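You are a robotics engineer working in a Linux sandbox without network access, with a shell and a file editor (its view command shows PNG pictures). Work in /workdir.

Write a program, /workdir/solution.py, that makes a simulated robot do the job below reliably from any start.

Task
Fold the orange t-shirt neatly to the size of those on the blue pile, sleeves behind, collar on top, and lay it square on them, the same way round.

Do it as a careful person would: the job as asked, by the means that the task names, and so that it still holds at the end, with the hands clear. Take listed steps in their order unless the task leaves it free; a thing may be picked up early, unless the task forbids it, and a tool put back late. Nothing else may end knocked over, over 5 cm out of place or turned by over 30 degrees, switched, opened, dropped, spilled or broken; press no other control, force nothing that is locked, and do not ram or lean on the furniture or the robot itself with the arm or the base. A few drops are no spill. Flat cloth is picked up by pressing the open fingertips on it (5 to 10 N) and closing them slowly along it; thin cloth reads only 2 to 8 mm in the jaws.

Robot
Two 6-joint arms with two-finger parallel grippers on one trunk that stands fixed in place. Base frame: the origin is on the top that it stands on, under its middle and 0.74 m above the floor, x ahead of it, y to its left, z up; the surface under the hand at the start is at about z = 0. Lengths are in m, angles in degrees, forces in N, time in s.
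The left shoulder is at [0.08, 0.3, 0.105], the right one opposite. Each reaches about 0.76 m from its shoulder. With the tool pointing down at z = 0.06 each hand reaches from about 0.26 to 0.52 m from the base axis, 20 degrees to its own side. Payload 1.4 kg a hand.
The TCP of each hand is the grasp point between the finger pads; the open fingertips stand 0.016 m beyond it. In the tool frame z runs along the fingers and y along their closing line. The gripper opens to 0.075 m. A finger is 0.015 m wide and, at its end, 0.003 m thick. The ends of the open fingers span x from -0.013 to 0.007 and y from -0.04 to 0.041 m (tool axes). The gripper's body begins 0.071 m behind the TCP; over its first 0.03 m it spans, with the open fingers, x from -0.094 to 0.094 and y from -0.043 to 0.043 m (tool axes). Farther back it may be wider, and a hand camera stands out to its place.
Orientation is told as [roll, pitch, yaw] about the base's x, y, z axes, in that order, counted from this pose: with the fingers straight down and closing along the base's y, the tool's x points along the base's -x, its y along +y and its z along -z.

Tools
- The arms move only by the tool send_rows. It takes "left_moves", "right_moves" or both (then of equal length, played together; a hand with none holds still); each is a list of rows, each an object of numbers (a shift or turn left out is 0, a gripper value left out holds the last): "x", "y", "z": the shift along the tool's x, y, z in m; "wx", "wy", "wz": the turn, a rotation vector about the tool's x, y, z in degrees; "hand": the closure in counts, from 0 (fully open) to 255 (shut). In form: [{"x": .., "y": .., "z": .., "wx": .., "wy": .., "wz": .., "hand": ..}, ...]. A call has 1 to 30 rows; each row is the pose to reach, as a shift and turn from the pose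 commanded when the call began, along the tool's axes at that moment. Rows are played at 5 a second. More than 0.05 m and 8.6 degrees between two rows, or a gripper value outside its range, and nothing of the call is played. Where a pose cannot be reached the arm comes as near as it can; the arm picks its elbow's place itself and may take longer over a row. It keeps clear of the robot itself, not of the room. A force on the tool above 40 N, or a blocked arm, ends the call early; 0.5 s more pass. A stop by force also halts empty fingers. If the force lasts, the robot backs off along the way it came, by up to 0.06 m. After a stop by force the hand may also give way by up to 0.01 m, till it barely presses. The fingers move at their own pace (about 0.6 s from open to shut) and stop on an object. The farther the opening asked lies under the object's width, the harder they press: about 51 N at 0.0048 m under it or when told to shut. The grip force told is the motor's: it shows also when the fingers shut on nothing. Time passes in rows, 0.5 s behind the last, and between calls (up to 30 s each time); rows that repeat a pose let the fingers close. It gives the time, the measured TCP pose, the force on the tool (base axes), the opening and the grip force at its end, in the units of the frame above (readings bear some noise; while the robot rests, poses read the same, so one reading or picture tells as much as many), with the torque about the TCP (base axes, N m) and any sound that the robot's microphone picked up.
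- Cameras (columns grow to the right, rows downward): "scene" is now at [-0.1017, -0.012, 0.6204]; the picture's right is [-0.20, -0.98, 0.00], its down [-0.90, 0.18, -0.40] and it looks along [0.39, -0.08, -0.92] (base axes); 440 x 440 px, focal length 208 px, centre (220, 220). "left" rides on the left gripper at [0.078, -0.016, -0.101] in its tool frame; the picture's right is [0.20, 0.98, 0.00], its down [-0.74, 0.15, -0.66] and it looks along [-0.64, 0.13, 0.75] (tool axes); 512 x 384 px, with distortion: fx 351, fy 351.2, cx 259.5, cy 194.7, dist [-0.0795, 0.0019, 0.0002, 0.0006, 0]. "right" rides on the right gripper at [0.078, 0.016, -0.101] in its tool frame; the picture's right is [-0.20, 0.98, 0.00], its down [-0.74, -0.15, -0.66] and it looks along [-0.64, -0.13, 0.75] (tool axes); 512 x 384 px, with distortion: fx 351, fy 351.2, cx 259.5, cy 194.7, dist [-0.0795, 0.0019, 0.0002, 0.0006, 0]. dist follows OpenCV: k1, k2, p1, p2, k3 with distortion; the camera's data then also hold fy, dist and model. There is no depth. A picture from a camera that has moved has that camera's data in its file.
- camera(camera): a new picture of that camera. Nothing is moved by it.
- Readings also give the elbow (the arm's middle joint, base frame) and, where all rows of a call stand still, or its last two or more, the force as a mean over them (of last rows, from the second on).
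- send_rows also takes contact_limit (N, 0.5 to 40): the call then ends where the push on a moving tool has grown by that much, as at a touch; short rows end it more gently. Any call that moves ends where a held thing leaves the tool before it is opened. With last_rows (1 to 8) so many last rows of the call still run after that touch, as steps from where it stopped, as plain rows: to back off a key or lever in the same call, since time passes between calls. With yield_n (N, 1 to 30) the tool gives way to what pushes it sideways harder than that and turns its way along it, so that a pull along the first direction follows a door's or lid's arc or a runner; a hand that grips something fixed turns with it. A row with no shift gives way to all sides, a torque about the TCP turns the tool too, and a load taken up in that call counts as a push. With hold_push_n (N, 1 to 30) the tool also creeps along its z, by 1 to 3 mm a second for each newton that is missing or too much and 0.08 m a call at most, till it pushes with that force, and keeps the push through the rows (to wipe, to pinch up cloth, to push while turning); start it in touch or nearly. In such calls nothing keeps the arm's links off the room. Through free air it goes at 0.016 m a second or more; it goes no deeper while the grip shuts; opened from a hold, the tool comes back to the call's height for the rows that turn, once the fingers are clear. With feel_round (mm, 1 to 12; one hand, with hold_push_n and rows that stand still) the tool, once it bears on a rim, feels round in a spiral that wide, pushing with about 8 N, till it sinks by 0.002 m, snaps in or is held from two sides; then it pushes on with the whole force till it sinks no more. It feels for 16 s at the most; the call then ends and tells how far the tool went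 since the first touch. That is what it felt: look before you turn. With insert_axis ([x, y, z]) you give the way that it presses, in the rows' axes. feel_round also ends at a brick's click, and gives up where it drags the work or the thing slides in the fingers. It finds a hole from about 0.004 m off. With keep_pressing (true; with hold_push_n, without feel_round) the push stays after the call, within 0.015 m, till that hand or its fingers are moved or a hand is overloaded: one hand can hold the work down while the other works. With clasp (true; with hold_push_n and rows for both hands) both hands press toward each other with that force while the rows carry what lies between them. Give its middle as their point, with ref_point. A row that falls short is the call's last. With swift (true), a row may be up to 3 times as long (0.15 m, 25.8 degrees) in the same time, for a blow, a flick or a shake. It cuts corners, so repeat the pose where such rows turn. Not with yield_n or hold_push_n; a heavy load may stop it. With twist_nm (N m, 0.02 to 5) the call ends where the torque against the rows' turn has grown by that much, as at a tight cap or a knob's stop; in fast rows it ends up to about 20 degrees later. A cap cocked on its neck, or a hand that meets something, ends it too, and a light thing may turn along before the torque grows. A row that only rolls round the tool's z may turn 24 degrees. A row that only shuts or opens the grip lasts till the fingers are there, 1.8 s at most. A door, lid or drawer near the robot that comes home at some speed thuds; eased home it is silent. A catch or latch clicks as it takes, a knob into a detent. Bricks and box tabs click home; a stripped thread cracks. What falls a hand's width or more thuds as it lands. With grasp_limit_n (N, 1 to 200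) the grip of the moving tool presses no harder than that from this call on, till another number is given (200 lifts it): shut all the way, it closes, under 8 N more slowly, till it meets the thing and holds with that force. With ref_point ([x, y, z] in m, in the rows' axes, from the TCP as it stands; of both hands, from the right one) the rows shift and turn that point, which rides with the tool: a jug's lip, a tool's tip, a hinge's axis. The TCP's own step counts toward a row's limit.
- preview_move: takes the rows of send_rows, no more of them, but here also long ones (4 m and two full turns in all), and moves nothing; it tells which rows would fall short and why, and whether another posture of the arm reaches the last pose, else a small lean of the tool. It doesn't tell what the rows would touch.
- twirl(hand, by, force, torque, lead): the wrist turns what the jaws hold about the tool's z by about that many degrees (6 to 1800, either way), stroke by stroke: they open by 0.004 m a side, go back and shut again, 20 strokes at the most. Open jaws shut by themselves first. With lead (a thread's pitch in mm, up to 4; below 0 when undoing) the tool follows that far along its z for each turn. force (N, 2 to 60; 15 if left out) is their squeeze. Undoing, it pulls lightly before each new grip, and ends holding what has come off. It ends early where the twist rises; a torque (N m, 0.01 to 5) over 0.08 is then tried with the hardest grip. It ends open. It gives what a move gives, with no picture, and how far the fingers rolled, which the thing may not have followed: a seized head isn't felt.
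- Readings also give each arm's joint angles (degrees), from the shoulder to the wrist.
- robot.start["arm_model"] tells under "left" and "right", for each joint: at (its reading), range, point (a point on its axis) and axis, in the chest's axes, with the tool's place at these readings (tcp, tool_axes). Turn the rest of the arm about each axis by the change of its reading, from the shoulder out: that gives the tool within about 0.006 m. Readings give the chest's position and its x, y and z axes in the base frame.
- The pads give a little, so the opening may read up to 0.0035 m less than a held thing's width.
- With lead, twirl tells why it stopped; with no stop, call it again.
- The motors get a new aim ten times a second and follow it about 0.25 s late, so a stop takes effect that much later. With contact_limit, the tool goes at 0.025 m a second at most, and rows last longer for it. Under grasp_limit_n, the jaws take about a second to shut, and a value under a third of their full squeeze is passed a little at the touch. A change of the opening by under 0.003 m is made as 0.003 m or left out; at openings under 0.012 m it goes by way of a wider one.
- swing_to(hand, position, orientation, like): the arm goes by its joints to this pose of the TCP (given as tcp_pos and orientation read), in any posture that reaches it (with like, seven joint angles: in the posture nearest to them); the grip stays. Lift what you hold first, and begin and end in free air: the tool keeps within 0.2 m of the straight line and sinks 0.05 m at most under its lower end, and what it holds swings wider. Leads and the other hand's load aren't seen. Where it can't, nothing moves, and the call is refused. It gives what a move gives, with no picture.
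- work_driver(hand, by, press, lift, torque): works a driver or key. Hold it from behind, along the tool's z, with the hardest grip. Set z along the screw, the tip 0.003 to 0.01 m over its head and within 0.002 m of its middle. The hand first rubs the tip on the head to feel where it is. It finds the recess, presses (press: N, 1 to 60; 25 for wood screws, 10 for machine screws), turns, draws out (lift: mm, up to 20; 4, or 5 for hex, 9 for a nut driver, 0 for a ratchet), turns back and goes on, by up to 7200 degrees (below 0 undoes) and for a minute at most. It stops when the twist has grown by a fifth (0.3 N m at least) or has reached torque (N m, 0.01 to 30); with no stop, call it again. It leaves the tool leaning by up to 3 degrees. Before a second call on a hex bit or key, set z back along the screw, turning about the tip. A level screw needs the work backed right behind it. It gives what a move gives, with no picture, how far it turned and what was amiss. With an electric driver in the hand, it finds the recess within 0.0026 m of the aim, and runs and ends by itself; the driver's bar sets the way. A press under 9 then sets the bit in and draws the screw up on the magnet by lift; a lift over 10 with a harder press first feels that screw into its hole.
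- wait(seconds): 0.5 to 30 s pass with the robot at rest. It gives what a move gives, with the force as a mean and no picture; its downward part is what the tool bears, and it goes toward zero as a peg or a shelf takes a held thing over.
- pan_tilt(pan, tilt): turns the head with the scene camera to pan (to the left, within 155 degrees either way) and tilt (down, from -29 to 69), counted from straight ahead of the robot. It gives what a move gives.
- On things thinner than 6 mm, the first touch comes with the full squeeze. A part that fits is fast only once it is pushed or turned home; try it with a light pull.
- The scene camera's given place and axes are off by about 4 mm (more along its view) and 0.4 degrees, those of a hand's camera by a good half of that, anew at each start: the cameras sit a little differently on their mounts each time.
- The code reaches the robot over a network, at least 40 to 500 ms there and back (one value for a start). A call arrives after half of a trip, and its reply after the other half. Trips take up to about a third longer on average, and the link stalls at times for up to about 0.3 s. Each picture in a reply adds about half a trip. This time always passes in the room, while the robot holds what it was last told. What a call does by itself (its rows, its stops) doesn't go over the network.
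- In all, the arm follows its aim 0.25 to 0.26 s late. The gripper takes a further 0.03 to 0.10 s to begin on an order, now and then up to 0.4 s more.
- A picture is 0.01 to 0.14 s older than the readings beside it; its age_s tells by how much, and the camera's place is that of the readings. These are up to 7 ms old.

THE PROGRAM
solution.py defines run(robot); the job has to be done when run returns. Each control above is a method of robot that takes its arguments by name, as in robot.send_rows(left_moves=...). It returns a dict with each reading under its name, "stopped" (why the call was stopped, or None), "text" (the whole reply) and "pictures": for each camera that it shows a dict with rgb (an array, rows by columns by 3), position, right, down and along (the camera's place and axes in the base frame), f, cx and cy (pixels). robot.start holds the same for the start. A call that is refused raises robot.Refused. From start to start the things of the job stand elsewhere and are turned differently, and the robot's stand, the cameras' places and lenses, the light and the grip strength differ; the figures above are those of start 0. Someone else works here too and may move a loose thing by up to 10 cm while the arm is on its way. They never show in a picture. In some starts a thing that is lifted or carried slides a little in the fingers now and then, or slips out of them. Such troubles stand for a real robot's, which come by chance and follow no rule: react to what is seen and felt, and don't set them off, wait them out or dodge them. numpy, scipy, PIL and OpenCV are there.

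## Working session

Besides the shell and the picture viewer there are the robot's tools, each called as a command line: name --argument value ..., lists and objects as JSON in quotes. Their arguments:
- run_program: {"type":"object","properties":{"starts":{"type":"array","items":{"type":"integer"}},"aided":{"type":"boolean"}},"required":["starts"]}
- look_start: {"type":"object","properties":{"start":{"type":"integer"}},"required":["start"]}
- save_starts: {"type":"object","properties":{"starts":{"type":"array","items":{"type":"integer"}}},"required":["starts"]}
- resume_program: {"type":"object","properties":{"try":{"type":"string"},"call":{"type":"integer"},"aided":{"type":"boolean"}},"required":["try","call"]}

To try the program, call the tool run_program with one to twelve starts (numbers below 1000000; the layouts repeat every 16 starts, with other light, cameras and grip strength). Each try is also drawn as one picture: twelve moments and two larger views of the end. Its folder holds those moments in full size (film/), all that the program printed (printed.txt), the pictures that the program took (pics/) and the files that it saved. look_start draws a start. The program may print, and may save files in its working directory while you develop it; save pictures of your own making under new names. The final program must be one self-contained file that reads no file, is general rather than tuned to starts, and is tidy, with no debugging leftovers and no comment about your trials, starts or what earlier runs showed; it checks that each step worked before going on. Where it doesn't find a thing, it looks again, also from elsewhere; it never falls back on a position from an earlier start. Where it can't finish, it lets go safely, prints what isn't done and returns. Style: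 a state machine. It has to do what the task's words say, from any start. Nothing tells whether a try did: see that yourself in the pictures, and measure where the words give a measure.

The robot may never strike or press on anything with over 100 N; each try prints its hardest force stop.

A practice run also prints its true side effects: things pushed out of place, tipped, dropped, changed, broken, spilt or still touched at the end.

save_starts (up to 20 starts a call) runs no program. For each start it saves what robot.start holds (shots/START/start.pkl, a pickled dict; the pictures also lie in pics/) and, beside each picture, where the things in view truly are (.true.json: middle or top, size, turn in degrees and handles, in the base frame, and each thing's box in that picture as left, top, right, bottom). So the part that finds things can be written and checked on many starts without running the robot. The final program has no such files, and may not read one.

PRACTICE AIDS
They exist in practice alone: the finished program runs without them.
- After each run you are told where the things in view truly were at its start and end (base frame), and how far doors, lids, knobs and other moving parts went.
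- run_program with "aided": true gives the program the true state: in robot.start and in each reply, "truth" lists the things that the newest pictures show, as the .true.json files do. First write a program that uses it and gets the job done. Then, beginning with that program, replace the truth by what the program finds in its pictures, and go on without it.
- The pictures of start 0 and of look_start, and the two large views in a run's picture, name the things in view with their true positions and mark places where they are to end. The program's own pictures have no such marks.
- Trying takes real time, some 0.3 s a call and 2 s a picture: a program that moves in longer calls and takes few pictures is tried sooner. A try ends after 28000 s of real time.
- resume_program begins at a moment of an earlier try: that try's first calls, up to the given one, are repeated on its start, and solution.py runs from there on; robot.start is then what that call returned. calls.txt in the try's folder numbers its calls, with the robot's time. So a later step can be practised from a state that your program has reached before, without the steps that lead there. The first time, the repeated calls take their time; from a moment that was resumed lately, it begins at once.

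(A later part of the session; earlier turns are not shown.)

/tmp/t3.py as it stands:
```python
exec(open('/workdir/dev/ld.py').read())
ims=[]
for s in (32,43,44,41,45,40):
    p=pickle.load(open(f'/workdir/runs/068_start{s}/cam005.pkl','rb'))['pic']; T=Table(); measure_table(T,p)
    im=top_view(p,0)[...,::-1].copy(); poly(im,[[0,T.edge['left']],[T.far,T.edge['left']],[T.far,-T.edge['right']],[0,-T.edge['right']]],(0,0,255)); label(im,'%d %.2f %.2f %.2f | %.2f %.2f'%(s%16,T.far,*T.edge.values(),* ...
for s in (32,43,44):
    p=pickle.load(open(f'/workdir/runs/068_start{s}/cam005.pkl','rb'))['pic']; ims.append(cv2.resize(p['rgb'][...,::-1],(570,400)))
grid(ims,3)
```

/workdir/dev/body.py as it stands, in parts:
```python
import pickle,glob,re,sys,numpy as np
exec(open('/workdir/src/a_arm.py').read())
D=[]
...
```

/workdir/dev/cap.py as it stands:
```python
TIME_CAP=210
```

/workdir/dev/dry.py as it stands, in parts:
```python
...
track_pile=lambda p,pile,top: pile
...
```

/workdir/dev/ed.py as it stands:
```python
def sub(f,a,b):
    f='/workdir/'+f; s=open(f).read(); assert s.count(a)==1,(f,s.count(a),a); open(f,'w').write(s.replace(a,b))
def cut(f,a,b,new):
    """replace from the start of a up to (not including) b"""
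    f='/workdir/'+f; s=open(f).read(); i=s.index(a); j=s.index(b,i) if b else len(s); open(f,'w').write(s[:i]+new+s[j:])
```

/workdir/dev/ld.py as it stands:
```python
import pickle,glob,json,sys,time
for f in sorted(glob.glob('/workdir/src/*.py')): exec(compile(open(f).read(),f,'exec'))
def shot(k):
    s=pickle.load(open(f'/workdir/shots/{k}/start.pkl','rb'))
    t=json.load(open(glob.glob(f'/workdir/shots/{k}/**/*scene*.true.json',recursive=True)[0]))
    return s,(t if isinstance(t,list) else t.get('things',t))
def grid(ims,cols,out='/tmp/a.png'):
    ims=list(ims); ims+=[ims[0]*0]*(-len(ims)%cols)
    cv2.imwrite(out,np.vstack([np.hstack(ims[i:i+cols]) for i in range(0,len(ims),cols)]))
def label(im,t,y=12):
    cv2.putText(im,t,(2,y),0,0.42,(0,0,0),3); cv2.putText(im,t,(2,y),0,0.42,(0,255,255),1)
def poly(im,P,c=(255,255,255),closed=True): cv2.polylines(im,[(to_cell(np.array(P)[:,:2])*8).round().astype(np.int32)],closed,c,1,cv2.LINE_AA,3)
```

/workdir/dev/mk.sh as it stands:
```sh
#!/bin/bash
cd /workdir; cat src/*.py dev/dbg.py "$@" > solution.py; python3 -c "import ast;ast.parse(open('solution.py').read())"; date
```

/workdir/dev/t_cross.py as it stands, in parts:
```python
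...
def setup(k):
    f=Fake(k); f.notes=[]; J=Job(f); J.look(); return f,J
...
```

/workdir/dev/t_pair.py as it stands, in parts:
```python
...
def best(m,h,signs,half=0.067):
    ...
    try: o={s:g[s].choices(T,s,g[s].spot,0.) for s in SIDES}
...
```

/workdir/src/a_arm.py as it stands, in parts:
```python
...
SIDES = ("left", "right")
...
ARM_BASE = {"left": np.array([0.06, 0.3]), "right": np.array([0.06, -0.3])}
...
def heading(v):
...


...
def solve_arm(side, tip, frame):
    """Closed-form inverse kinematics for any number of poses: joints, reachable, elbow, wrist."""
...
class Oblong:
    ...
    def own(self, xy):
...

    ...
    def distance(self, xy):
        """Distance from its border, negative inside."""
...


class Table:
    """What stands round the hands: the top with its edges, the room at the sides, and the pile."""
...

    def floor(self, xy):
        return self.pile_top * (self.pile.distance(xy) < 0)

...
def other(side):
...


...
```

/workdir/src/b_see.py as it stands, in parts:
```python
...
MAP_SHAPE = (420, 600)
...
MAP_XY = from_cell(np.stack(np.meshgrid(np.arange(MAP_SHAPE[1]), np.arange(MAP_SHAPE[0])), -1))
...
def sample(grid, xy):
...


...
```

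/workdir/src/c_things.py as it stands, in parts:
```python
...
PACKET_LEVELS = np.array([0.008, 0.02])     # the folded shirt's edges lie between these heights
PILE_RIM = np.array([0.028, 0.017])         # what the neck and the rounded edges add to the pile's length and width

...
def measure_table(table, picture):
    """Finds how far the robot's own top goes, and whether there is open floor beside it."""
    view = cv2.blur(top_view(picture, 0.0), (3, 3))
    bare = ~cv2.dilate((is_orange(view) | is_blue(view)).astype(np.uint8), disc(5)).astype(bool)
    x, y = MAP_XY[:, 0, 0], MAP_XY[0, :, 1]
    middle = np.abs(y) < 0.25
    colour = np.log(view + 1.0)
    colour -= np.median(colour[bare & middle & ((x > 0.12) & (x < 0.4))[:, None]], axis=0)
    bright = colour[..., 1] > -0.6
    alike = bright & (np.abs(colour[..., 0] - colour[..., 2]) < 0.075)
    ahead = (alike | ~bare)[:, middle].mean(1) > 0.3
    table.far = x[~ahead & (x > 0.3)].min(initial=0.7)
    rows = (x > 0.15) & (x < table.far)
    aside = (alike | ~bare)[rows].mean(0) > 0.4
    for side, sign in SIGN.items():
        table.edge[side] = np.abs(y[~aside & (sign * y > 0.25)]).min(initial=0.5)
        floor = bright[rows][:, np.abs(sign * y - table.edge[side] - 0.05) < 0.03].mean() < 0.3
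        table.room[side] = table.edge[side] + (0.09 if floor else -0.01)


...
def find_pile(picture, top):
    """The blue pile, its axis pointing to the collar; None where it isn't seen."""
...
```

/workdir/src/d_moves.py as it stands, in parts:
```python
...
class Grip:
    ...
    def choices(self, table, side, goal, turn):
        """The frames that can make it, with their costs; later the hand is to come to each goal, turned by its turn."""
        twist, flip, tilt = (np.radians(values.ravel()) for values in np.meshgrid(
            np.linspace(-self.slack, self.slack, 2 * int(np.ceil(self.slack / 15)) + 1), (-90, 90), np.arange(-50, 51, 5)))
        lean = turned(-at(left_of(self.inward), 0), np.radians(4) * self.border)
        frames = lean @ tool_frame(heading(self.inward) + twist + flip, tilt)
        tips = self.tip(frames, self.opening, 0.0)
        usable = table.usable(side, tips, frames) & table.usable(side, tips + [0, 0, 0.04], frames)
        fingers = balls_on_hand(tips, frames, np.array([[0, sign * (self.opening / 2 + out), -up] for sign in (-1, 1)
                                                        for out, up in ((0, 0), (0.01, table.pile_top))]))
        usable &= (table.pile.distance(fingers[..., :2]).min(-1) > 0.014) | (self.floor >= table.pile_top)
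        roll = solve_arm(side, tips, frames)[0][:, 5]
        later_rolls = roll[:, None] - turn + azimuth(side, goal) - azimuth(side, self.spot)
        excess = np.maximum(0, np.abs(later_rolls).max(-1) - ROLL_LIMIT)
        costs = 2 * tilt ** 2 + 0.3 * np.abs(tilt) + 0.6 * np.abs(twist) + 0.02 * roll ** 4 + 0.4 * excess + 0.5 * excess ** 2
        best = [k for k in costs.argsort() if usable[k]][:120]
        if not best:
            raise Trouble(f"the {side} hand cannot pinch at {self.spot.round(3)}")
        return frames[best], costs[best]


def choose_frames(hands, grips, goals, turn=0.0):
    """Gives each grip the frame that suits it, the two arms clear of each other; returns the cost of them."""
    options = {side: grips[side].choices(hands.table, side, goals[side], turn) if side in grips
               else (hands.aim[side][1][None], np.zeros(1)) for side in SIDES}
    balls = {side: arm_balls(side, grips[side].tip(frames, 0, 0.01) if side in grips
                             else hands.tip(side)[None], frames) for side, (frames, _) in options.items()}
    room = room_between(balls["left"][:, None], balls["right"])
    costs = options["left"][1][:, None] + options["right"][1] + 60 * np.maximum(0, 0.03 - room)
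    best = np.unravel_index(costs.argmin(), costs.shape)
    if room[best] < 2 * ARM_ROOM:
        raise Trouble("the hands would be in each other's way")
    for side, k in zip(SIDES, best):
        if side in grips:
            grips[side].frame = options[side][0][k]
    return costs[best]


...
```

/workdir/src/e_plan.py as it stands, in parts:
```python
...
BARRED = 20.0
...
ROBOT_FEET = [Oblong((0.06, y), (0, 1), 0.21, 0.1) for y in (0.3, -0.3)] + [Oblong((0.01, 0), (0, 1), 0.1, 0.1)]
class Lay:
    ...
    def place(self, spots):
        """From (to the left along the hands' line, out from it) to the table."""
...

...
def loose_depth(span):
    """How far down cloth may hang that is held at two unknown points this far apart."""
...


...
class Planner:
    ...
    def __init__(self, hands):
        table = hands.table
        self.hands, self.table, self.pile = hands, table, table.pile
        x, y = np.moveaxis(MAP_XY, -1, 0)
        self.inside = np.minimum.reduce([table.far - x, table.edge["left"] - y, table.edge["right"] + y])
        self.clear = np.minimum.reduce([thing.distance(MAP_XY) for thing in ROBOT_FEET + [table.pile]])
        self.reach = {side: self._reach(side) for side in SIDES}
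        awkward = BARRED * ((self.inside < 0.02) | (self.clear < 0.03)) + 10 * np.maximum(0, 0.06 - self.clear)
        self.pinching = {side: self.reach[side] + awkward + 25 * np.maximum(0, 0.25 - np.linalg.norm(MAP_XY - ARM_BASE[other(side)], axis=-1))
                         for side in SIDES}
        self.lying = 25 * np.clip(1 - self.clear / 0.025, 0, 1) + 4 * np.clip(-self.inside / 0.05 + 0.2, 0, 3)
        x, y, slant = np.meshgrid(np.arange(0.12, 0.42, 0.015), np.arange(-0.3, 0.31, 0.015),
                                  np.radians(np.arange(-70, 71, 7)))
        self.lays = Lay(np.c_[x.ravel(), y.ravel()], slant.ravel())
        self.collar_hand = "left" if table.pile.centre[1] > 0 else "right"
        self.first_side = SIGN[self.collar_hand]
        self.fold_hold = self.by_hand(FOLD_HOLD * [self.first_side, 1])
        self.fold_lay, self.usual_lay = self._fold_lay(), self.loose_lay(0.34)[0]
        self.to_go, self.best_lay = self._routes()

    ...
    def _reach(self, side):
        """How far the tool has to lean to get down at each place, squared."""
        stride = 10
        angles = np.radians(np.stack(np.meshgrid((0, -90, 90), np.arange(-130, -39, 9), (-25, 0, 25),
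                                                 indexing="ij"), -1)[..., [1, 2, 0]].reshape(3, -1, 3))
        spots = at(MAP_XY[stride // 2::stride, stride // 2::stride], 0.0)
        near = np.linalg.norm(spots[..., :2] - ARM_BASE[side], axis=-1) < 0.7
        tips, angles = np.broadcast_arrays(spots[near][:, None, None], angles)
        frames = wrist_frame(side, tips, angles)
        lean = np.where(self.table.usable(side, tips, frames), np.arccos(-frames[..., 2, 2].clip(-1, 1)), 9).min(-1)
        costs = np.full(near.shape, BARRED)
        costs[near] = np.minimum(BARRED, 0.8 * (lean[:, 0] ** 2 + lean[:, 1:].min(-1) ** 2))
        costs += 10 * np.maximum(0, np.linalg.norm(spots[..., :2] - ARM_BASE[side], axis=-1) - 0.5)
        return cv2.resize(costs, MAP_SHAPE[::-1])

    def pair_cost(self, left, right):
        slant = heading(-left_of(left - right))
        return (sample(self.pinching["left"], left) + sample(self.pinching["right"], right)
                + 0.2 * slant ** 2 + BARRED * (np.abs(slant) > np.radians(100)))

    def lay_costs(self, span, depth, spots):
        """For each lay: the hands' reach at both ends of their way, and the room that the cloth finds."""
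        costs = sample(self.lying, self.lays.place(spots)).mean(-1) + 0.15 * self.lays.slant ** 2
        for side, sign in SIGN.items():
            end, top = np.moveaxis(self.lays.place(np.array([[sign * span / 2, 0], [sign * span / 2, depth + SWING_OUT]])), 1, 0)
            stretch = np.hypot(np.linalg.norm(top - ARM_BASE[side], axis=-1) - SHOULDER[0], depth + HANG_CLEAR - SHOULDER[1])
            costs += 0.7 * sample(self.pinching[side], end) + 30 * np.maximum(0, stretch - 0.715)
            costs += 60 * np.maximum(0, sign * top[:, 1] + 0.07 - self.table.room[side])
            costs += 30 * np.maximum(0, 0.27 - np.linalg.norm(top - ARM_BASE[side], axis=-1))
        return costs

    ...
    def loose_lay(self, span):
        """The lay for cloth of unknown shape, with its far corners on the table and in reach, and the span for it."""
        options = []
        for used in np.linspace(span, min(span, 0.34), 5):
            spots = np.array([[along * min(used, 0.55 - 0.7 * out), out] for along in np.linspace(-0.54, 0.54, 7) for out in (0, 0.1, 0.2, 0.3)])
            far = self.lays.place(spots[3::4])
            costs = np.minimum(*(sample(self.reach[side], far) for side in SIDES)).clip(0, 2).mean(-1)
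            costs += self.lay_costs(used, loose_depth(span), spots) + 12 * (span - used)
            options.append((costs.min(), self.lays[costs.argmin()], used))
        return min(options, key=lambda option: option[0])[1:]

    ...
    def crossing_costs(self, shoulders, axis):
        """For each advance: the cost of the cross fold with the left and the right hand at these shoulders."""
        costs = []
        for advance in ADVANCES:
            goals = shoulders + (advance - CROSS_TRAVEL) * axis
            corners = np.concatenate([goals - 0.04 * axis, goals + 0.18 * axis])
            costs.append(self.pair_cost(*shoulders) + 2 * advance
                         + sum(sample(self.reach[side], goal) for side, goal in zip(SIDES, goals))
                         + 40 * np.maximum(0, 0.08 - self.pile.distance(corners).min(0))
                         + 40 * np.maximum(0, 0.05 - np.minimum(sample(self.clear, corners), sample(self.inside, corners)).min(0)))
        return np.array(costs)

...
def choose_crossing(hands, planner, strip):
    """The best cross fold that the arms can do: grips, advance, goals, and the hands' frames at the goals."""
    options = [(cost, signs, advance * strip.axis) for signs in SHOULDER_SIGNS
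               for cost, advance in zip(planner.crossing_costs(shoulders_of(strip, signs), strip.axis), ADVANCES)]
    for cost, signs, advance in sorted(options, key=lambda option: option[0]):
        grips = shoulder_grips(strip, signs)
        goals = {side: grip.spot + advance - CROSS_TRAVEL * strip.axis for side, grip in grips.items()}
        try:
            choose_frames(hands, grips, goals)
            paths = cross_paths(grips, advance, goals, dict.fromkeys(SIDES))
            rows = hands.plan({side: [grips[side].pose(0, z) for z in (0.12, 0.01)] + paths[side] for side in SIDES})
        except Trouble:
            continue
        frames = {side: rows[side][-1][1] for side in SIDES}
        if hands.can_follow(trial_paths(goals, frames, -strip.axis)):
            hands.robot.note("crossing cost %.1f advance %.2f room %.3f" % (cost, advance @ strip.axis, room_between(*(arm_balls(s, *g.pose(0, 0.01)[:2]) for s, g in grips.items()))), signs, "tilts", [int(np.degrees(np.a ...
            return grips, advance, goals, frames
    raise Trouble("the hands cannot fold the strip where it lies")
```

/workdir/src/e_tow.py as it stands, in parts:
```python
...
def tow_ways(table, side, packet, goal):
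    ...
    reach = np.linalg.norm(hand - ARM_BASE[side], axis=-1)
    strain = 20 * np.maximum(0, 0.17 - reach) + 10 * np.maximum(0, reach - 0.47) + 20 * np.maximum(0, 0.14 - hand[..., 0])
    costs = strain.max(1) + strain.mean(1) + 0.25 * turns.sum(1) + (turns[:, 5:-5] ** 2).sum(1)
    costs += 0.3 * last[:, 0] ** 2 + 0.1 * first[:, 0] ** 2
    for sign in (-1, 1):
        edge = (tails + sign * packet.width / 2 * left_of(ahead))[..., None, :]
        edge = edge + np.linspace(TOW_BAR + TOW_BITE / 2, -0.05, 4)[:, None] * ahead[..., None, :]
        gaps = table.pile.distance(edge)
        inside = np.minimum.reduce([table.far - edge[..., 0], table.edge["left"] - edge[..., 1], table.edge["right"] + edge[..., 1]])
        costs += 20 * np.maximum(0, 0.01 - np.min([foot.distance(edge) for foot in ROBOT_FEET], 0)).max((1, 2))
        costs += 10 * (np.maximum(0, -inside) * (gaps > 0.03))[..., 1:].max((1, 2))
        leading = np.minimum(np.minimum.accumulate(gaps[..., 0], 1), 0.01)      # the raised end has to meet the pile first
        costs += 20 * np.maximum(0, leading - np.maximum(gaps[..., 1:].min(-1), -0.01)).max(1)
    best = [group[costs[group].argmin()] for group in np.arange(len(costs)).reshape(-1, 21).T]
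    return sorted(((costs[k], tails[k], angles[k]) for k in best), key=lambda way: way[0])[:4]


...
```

View /tmp/a.png

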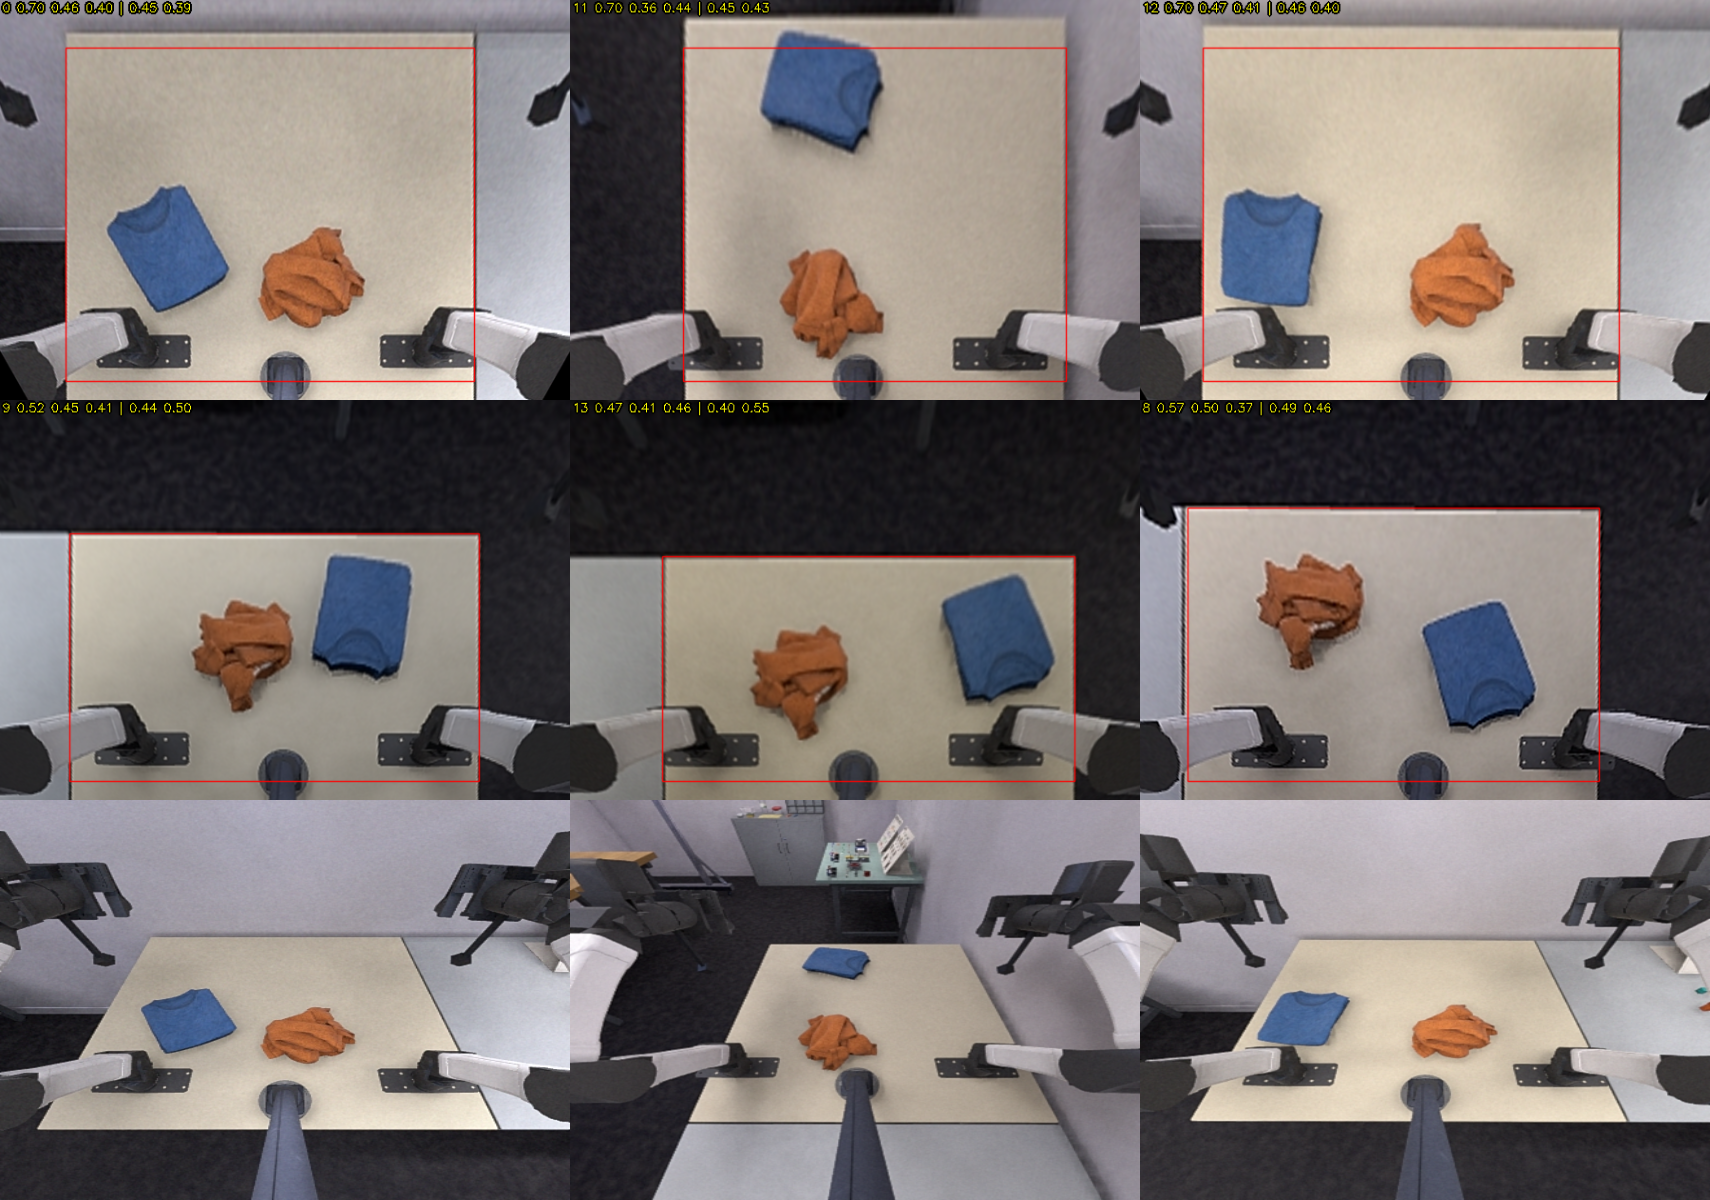

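```bash
cd /workdir; python3 - <<'EOF'
exec(open('/workdir/dev/ed.py').read())
sub('src/c_things.py','''        floor = bright[rows][:, np.abs(sign * y - table.edge[side] - 0.05) < 0.03].mean() < 0.3
        table.room[side] = table.edge[side] + (0.09 if floor else -0.01)''','''        floor = ~bright[x > 0.17][:, np.abs(sign * y - table.edge[side] - 0.05) < 0.03].any(1)
        table.room[side] = table.edge[side] + (0.11 if floor.mean() > 0.12 else -0.01)''')
sub('src/c_things.py','''and whether there is open floor beside it."""''','''and whether floor shows beside it, so that no wall stands there."""''')
sub('src/a_arm.py','''    def floor(self, xy):''','''    def inside(self, xy):
        return np.minimum.reduce([self.far - xy[..., 0], self.edge["left"] - xy[..., 1], self.edge["right"] + xy[..., 1]])

    def floor(self, xy):''')
sub('src/e_tow.py','''        inside = np.minimum.reduce([table.far - edge[..., 0], table.edge["left"] - edge[..., 1], table.edge["right"] + edge[..., 1]])
''','')
sub('src/e_tow.py','np.maximum(0, -inside)','np.maximum(0, -table.inside(edge))')
cut('src/e_plan.py','''        x, y = np.moveaxis(MAP_XY, -1, 0)''','''        self.lying =''','''        self.inside = table.inside(MAP_XY)
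        self.clear = np.minimum.reduce([thing.distance(MAP_XY) for thing in ROBOT_FEET + [table.pile]])
        self.reach, self.pinching, self.landing = {}, {}, {}
        for side in SIDES:
            self.reach[side], some_way = self._reach(side)
            awkward = BARRED * (self.clear < 0.03) + 10 * np.maximum(0, 0.06 - self.clear)
            awkward += 25 * np.maximum(0, 0.25 - np.linalg.norm(MAP_XY - ARM_BASE[other(side)], axis=-1))
            self.pinching[side] = self.reach[side] + awkward + BARRED * (self.inside < 0) + 20 * np.maximum(0, 0.04 - self.inside)
            self.landing[side] = some_way + awkward + 40 * np.maximum(0, 0.02 - self.inside)
''')
sub('src/e_plan.py','''        """How far the tool has to lean to get down at each place, squared."""''','''        """Costs by how far the tool has to lean to get down at each place: turned any way, and turned as suits it best."""''')
cut('src/e_plan.py','''        costs = np.full(near.shape, BARRED)''','''    def pair_cost''','''        costs = np.full((2, *near.shape), BARRED)
        costs[:, near] = np.minimum(BARRED, [0.8 * (lean[:, 0] ** 2 + lean[:, 1:].min(-1) ** 2), 1.6 * lean.min(-1) ** 2])
        costs += 10 * np.maximum(0, np.linalg.norm(spots[..., :2] - ARM_BASE[side], axis=-1) - 0.5)
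        return [cv2.resize(layer, MAP_SHAPE[::-1]) for layer in costs]

''')
sub('src/e_plan.py','0.7 * sample(self.pinching[side], end)','0.7 * sample(self.landing[side], end)')
sub('src/e_plan.py','sum(sample(self.reach[side], goal) for side, goal in zip(SIDES, goals))','sum(sample(self.landing[side], goal) for side, goal in zip(SIDES, goals))')
sub('src/d_moves.py','''    options = {side: grips[side].choices(''','''    for grip in grips.values():             # the outer finger has to stand on the table too
        grip.spot = grip.spot + grip.inward * grip.border * np.clip(0.012 - hands.table.inside(grip.spot - grip.opening * grip.inward), 0, 0.04)
    options = {side: grips[side].choices(''')
sub('src/d_moves.py','''        roll = solve_arm(side, tips, frames)[0][:, 5]''','''        usable &= table.inside(fingers[:, ::2, :2]).min(-1) > 0.003
        roll = solve_arm(side, tips, frames)[0][:, 5]''')
EOF
python3 /tmp/t3.py; python3 - <<'EOF'
exec(open('/workdir/dev/ld.py').read())
for s in (32,33,34,35,37,39,40,41,42,43,44,45):
    p=pickle.load(open(f'/workdir/runs/068_start{s}/cam005.pkl','rb'))['pic']; T=Table(); measure_table(T,p); print(s%16,'%.2f %.2f %.2f | %.2f %.2f'%(T.far,*T.edge.values(),*T.room.values()),end='; ')
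EOF
echo; time OMP_NUM_THREADS=1 python3 dev/t_lay.py
```

```text
0 0.70 0.46 0.40 | 0.57 0.39; 1 0.57 0.50 0.37 | 0.61 0.48; 2 0.62 0.45 0.42 | 0.56 0.53; 3 0.56 0.50 0.36 | 0.61 0.47; 5 0.55 0.41 0.45 | 0.52 0.56; 7 0.57 0.40 0.47 | 0.51 0.58; 8 0.57 0.50 0.37 | 0.61 0.48; 9 0.52 0.45 0.41 | 0.56 0.52; 10 0.52 0.50 0.37 | 0.61 0.48; 11 0.70 0.36 0.44 | 0.47 0.43; 12 0.70 0.47 0.41 | 0.58 0.40; 13 0.47 0.41 0.46 | 0.52 0.57; 
1 [0.18 0.26] -21 r sleeve 0.48 hem 0.43 pile 0.051 cost 1.0 advance 0.16 room 0.030 (-1, 1) tilts [15, 19, 13, 25] cpu 18
0 [ 0.2  -0.21] 21 r sleeve 0.47 hem 0.45 pile 0.045 cost 0.8 advance 0.13 room 0.032 (-1, 1) tilts [25, 6, 37, 6] cpu 23
2 [0.18 0.26] -21 r sleeve 0.48 hem 0.43 pile 0.073 cost 0.9 advance 0.16 room 0.031 (-1, 1) tilts [6, 25, 6, 28] cpu 19
3 [0.17 0.29] -21 r sleeve 0.49 hem 0.42 pile 0.051 cost 1.4 advance 0.13 room 0.030 (-1, 1) tilts [15, 19, 6, 34] cpu 15
4 [ 0.2  -0.16] 21 r sleeve 0.44 hem 0.46 pile 0.108 cost 0.5 advance 0.13 room 0.031 (-1, 1) tilts [20, 5, 32, 5] cpu 17
5 [0.2  0.23] -21 r sleeve 0.47 hem 0.45 pile 0.044 cost 0.9 advance 0.13 room 0.031 (-1, 1) tilts [6, 25, 15, 37] cpu 19
6 [0.2  0.18] -21 r sleeve 0.45 hem 0.45 pile 0.060 cost 0.5 advance 0.13 room 0.031 (-1, 1) tilts [5, 20, 14, 20] cpu 16
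7 [0.2  0.17] -21 r sleeve 0.44 hem 0.46 pile 0.095 cost 0.5 advance 0.13 room 0.031 (-1, 1) tilts [5, 20, 14, 19] cpu 18
8 [0.15 0.3 ] -7 r sleeve 0.57 hem 0.40 pile 0.032 cost 2.8 advance 0.10 room 0.028 (-1, 1) tilts [30, 5, 20, 49] cpu 11
9 [0.15 0.27] -14 r sleeve 0.51 hem 0.40 pile 0.044 cost 1.5 advance 0.13 room 0.031 (-1, 1) tilts [15, 20, 5, 38] cpu 15
10 [0.14 0.24] -7 r sleeve 0.52 hem 0.37 pile 0.057 cost 1.6 advance 0.16 room 0.032 (-1, 1) tilts [15, 20, 15, 21] cpu 20
11 [ 0.21 -0.16] 28 r sleeve 0.41 hem 0.48 pile 0.024 cost 0.5 advance 0.10 room 0.031 (-1, 1) tilts [20, 15, 21, 15] cpu 21
12 [ 0.2  -0.16] 21 r sleeve 0.44 hem 0.46 pile 0.092 cost 0.5 advance 0.13 room 0.031 (-1, 1) tilts [20, 5, 32, 5] cpu 20
13 [0.14 0.11] -14 r sleeve 0.40 hem 0.40 pile 0.023 cost 1.1 advance 0.07 room 0.032 (-1, 1) tilts [36, 10, 36, 11] cpu 15
14 [ 0.17 -0.19] 14 r sleeve 0.47 hem 0.41 pile 0.084 cost 0.7 advance 0.16 room 0.030 (-1, 1) tilts [20, 5, 33, 5] cpu 19
15 [0.18 0.24] -14 r sleeve 0.51 hem 0.43 pile 0.062 cost 1.3 advance 0.13 room 0.031 (-1, 1) tilts [15, 20, 14, 26] cpu 20
real	2m28.776s
user	4m34.015s
sys	0m12.412s
```

View /tmp/a.png

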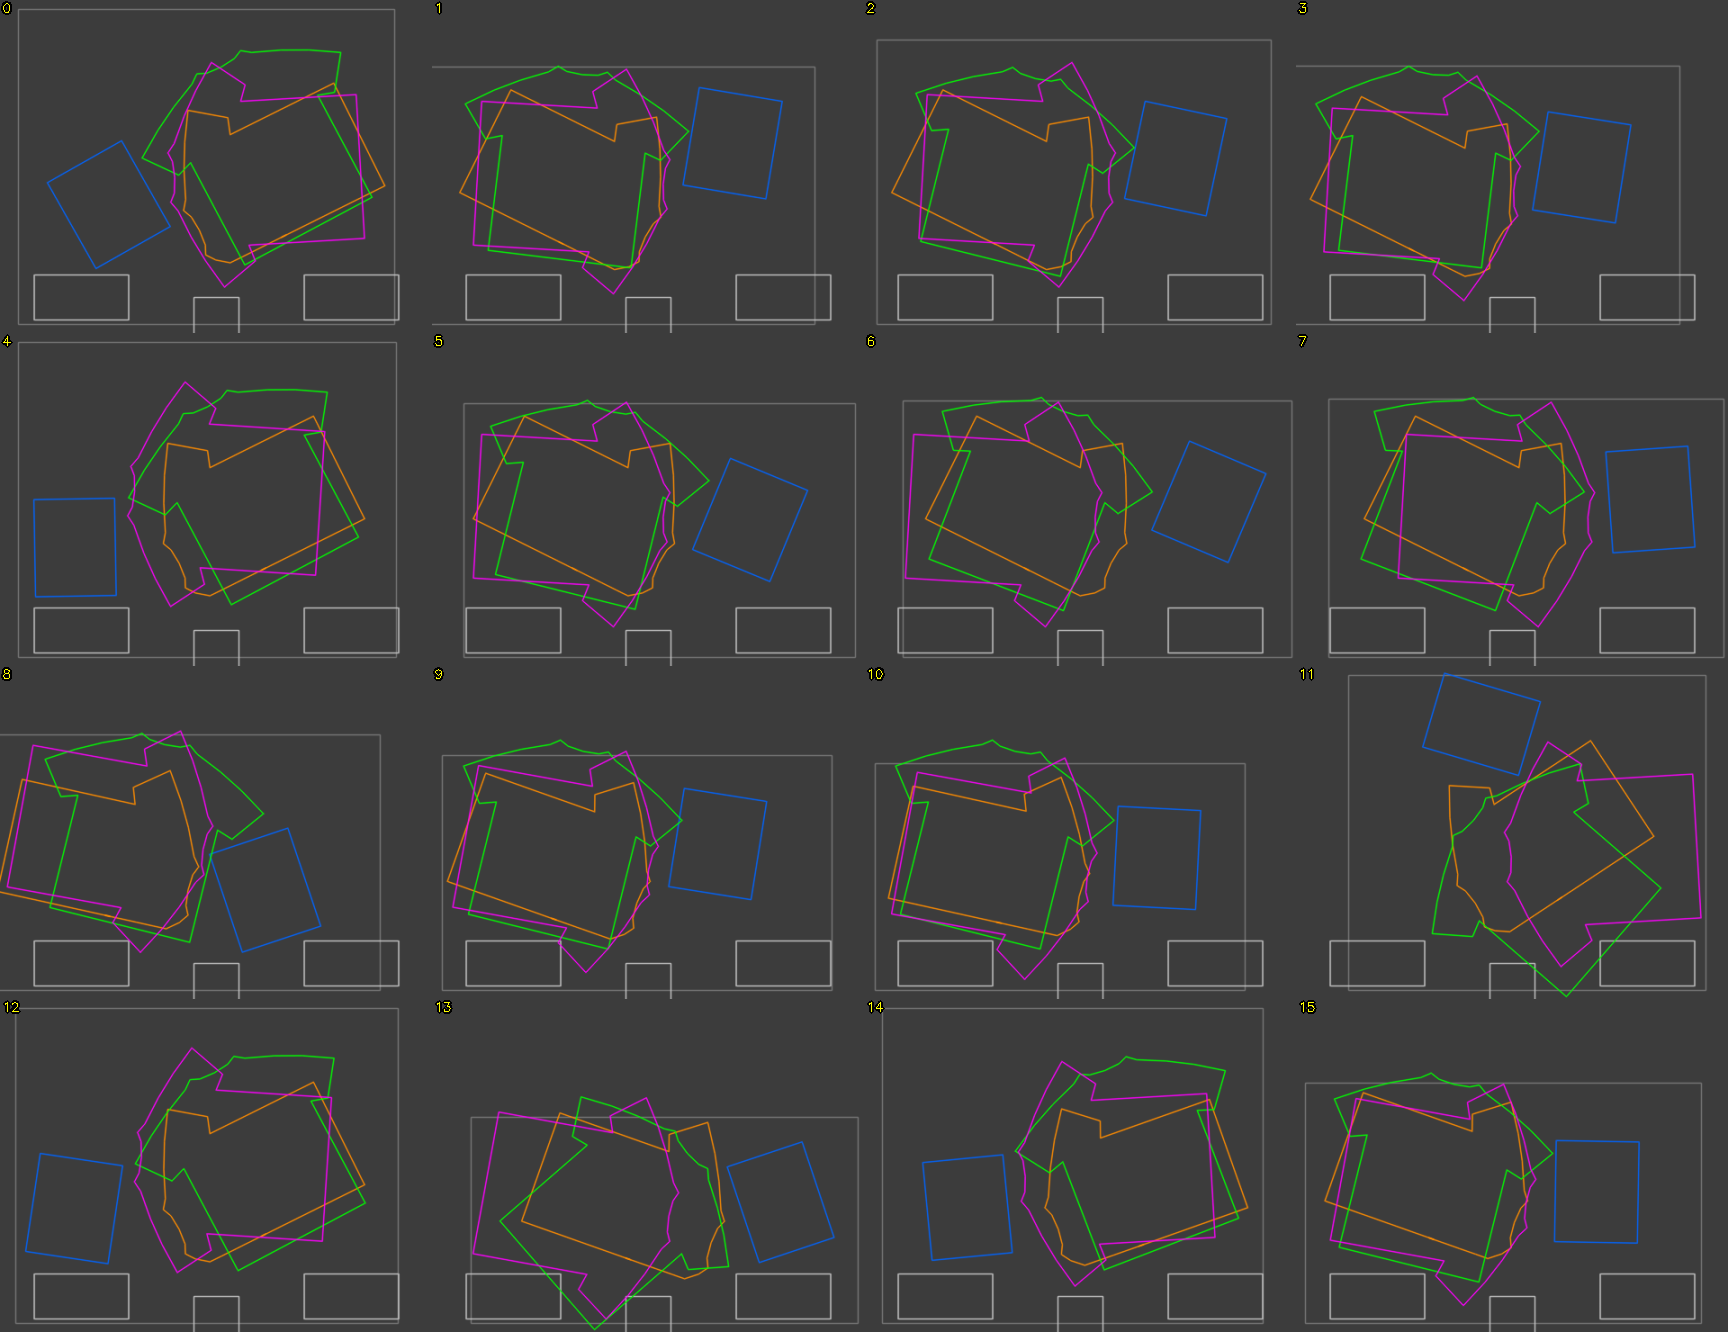

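```bash
cd /workdir; python3 - <<'EOF'
exec(open('/workdir/dev/ed.py').read())
sub('src/e_plan.py','''            awkward = BARRED * (self.clear < 0.03) + 10 * np.maximum(0, 0.06 - self.clear)
''','''            awkward = BARRED * (self.clear < 0.03) + 10 * np.maximum(0, 0.06 - self.clear) + 40 * np.maximum(0, 0.1 - MAP_XY[..., 0])
''')
EOF
cat > dev/t_track.py <<'EOF'
exec(open('/workdir/dev/ld.py').read())
for d in sorted(glob.glob('/workdir/runs/'+sys.argv[1]+'_*')):
    pile=None; out=[]
    for f in sorted(glob.glob(d+'/cam*.pkl')):
        D=pickle.load(open(f,'rb')); p=D['pic']
        if 'dist' in p: continue
        pile=find_pile(p,0.042) if pile is None else track_pile(p,pile,0.042)
        b=[x for x in D['truth'] if 'blue' in x['name']]
        if not b: continue
        e=pile.own(np.array(b[0]['centre'][:2])); t=(np.degrees(heading(pile.axis))-b[0]['yaw']-90+180)%360-180
        out.append('%d,%d,%d'%(*(1000*e).round(),round(t)))
    print(d.split('start')[-1],'%.3f %.3f'%(pile.length,pile.width),' '.join(out))
EOF
python3 dev/t_track.py 068; OMP_NUM_THREADS=1 python3 dev/dry.py 3:4 8:5 9:4 10:5 11:4 13:4 13:5 0:5 | sed 's/second strip crossed packet packet/../; s/crossing cost/X/' | cut -c1-220
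```

```text
32 0.217 0.186 6,1,0 6,1,0 6,1,0 6,1,0 6,1,0 6,1,0 6,1,0 6,1,0
33 0.211 0.183 2,0,0 2,0,0 2,0,0 2,0,0 2,0,0 2,0,0 2,0,0 2,0,0
34 0.221 0.189 -1,-5,0 -1,-5,0 -1,-5,0 -1,-5,0 -1,-5,0 -1,-5,0 -3,-5,2 -3,-5,2 -3,-5,2
35 0.216 0.183 -11,0,0 -11,0,0 -11,0,0 -11,0,0 -11,0,0 -11,0,0 -11,0,0 -11,0,0
37 0.215 0.183 -12,6,0 -12,6,0 -12,6,0 -12,6,0 -12,6,0 -12,6,0 -12,6,0 -12,6,0
39 0.216 0.179 4,-1,0 4,-1,0 4,-1,0 2,-13,4 2,-13,4 2,-13,4 2,-13,4 2,-13,4 2,-13,4
40 0.229 0.184 -1,1,0 -1,1,0 -1,1,0 -1,1,0 -1,1,0 -1,1,0 -1,1,0 -1,1,0 -1,1,0
41 0.217 0.183 0,6,1 0,6,1 0,6,1 0,6,1 1,1,0 1,1,0 1,1,0 1,1,0 2,1,2
42 0.220 0.183 0,-1,0 0,-1,0 0,-1,0 0,-1,0 0,-1,0 0,-1,0 -2,-5,1 -2,-5,1
43 0.223 0.172 -12,2,-2 -12,2,-2 -12,3,0 -12,3,0 -12,3,0 -12,3,0 -12,3,0 -12,3,0 -12,3,0
44 0.221 0.181 0,-3,-1 0,-3,-1 0,-3,-1 0,-3,-1 0,-3,-1 0,-3,-1 0,-3,-1
45 0.222 0.174 1,2,-1 1,2,-1 1,2,-1 1,2,-1 1,2,-1 1,2,-1 1,2,-1 1,2,-1
8:5 clock 152 cpu 27 spre turn21 turn30 fold .. | finish | X 3.2 advance 0.16 room 0.028 (-1, 1) tilts [34, 7, 26, 37] tow left cost 3.6 swings [-30. 65. 115.] 24
3:4 clock 127 cpu 31 spre turn30 fold .. | finish | X 1.5 advance 0.13 room 0.030 (-1, 1) tilts [15, 19, 23, 26] tow right cost 0.8 swings [ 0. 97. 107.] 21
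9:4 clock 130 cpu 34 spre turn30 fold .. | finish | X 1.7 advance 0.13 room 0.032 (-1, 1) tilts [15, 20, 16, 27] tow right cost 0.8 swings [ 0. 80. 100.] 21
10:5 clock 149 cpu 37 spre turn21 turn30 fold .. | finish | X 1.2 advance 0.16 room 0.032 (-1, 1) tilts [15, 20, 13, 27] tow right cost 1.3 swings [ 0. 27. 107.] 25
11:4 clock 164 cpu 39 spre turn54 turn23 turn12 fold .. | finish | X 0.5 advance 0.13 room 0.031 (-1, 1) tilts [20, 15, 18, 15] tow left cost 4.0 swings [-90. -70. -50.] 24
13:4 clock 130 cpu 33 spre turn30 fold .. | finish | X 0.9 advance 0.07 room 0.027 (-1, 1) tilts [31, 10, 31, 11] tow right cost 3.3 swings [ 0. 38. 128.] 23
13:5 clock 148 cpu 28 spre spre spre spre spre spre spre spre | assess | 
0:5 clock 147 cpu 34 spre turn03 turn12 fold .. | finish | X 0.8 advance 0.13 room 0.031 (-1, 1) tilts [25, 6, 39, 6] tow left cost 1.7 swings [-60. 82. 92.] 25
```

```bash
cd /workdir; sed -i 's/PILE_RIM = np.array(\[0.028, 0.017\])/PILE_RIM = np.array([0.037, 0.024])/' src/c_things.py; grep -E "FIT|holds|lay" /tmp/fk_start13_5/log.txt | head -8 | cut -c1-200; grep -E "FIT|holds" /tmp/fk_start11_4/log.txt | head -8 | cut -c1-200; cat > /tmp/t4.py <<'EOF'
exec(open('/workdir/dev/t_cross.py').read().split("if __name__")[0])
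for k in (13,11,10,0):
    f,J=setup(k); P=J.planner
    print(k,{h:(round(float(c),1),P.best_lay[h].middle.round(2).tolist(),round(np.degrees(P.best_lay[h].slant))) for h,c in P.to_go.items()})
EOF
python3 /tmp/t4.py
```

```text
#5 t1 FIT 0.27 up 1 exp 0 [0.0, 0.73, 0.0, 0.0, 0.0, 0.62] hem 0.00
#5 t1 holds {}
#11 t12 lay [0.15 0.15] -7.0 depth 0.342 20 21
#15 t21 FIT 1.56 up 0 exp 0 [1.0, 1.0, 1.0, 1.0, 1.0, 1.0] hem 1.00
#15 t21 holds {(0, 1): 57.6, (1, 0): 100.3, (4, 5): 30.5, (5, 4): 74.0, (2, 3): 32.7, (3, 2): 26.5, (0, 3): 55.5, (3, 0): 65.9, (1, 2): 29.9, (2, 1): 26.3}
#21 t31 lay [0.15 0.15] -7.0 depth 0.342 20 21
#25 t39 FIT 1.56 up 0 exp 0 [1.0, 1.0, 1.0, 1.0, 1.0, 1.0] hem 1.00
#25 t39 holds {(0, 1): 57.6, (1, 0): 100.3, (4, 5): 30.5, (5, 4): 74.0, (2, 3): 32.7, (3, 2): 26.5, (0, 3): 55.5, (3, 0): 65.9, (1, 2): 29.9, (2, 1): 26.3}
#5 t1 FIT 0.31 up 0 exp 0 [1.0, 0.0, 0.0, 0.0, 0.65, 0.0] hem 0.00
#5 t1 holds {}
#15 t21 FIT 1.56 up 1 exp 0 [1.0, 1.0, 1.0, 1.0, 1.0, 1.0] hem 1.00
#15 t21 holds {(0, 1): 72.9, (1, 0): 27.9, (4, 5): 51.1, (5, 4): 5.1, (2, 3): 7.0, (3, 2): 31.2, (0, 3): 27.5, (3, 0): 30.3, (1, 2): 23.8, (2, 1): 28.6}
#25 t39 FIT 1.56 up 0 exp 1 [1.0, 1.0, 1.0, 1.0, 1.0, 1.0] hem 1.00
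#25 t39 holds {(0, 1): 77.9, (1, 0): 57.3, (4, 5): 54.8, (5, 4): 8.7, (2, 3): 4.0, (3, 2): 48.4, (0, 3): 28.4, (3, 0): 47.6, (1, 2): 50.3, (2, 1): 46.8}
#35 t58 FIT 1.56 up 1 exp 1 [1.0, 1.0, 1.0, 1.0, 1.0, 1.0] hem 1.00
#35 t58 holds {(0, 1): 50.4, (1, 0): 5.8, (4, 5): 50.4, (5, 4): 5.6, (2, 3): 8.9, (3, 2): 53.9, (0, 3): 24.4, (3, 0): 50.3, (1, 2): 1.6, (2, 1): 27.8}
13 {(0, 1): (14.7, [0.12, 0.21], -49), (1, 0): (13.4, [0.12, 0.21], -49), (4, 5): (9.5, [0.15, 0.15], -7), (5, 4): (8.2, [0.15, 0.15], -7), (2, 3): (5.9, [0.17, 0.2], -28), (3, 2): (7.3, [0.12, -0.01], 7), (0, 3): (8.2, [0.15, 0.17], -7), (3, 0): (2.6, [0.15, 0.2], -7), (1, 2): (7.9, [0.17, 0.12], -14), (2, 1): (4.6, [0.15, 0.2], -7)}
11 {(0, 1): (7.0, [0.15, -0.16], 21), (1, 0): (6.0, [0.15, -0.16], 21), (4, 5): (6.3, [0.17, -0.13], 14), (5, 4): (5.3, [0.17, -0.15], 14), (2, 3): (4.1, [0.15, -0.24], 21), (3, 2): (5.1, [0.17, -0.19], 21), (0, 3): (2.2, [0.15, -0.06], 14), (3, 0): (5.5, [0.21, -0.21], 28), (1, 2): (1.1, [0.15, -0.06], 14), (2, 1): (5.8, [0.15, -0.21], 7)}
10 {(0, 1): (10.8, [0.14, 0.27], -14), (1, 0): (9.8, [0.14, 0.27], -14), (4, 5): (6.5, [0.15, 0.2], -7), (5, 4): (5.4, [0.15, 0.2], -7), (2, 3): (4.3, [0.15, 0.24], -14), (3, 2): (5.4, [0.15, 0.24], -14), (0, 3): (6.0, [0.15, 0.23], -7), (3, 0): (1.1, [0.17, 0.23], -7), (1, 2): (6.0, [0.15, 0.23], -7), (2, 1): (2.2, [0.17, 0.23], -7)}
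0 {(0, 1): (4.6, [0.17, -0.16], 14), (1, 0): (3.5, [0.17, -0.16], 14), (4, 5): (4.5, [0.17, -0.15], 7), (5, 4): (3.5, [0.17, -0.15], 7), (2, 3): (2.4, [0.2, -0.18], 21), (3, 2): (3.5, [0.2, -0.18], 21), (0, 3): (2.1, [0.23, -0.13], 0), (3, 0): (3.7, [0.27, -0.19], 35), (1, 2): (1.1, [0.21, -0.15], 0), (2, 1): (4.1, [0.18, -0.16], 7)}
```

```bash
cd /workdir; python3 - <<'EOF'
exec(open('/workdir/dev/ed.py').read())
sub('src/e_plan.py','''            costs += self.lay_costs(used, loose_depth(span), spots) + 12 * (span - used)
''','''            costs += self.lay_costs(used, loose_depth(span), spots) + 12 * (span - used)
            costs += 0.7 * np.minimum(3, self.pair_cost(*np.moveaxis(self.lays.place(np.array([[used / 2, 0], [-used / 2, 0]])), 1, 0)))
''')
EOF
echo "TIME_CAP=290" > dev/cap.py; dev/mk.sh dev/cap.py
```

```text
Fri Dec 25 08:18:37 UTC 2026
```

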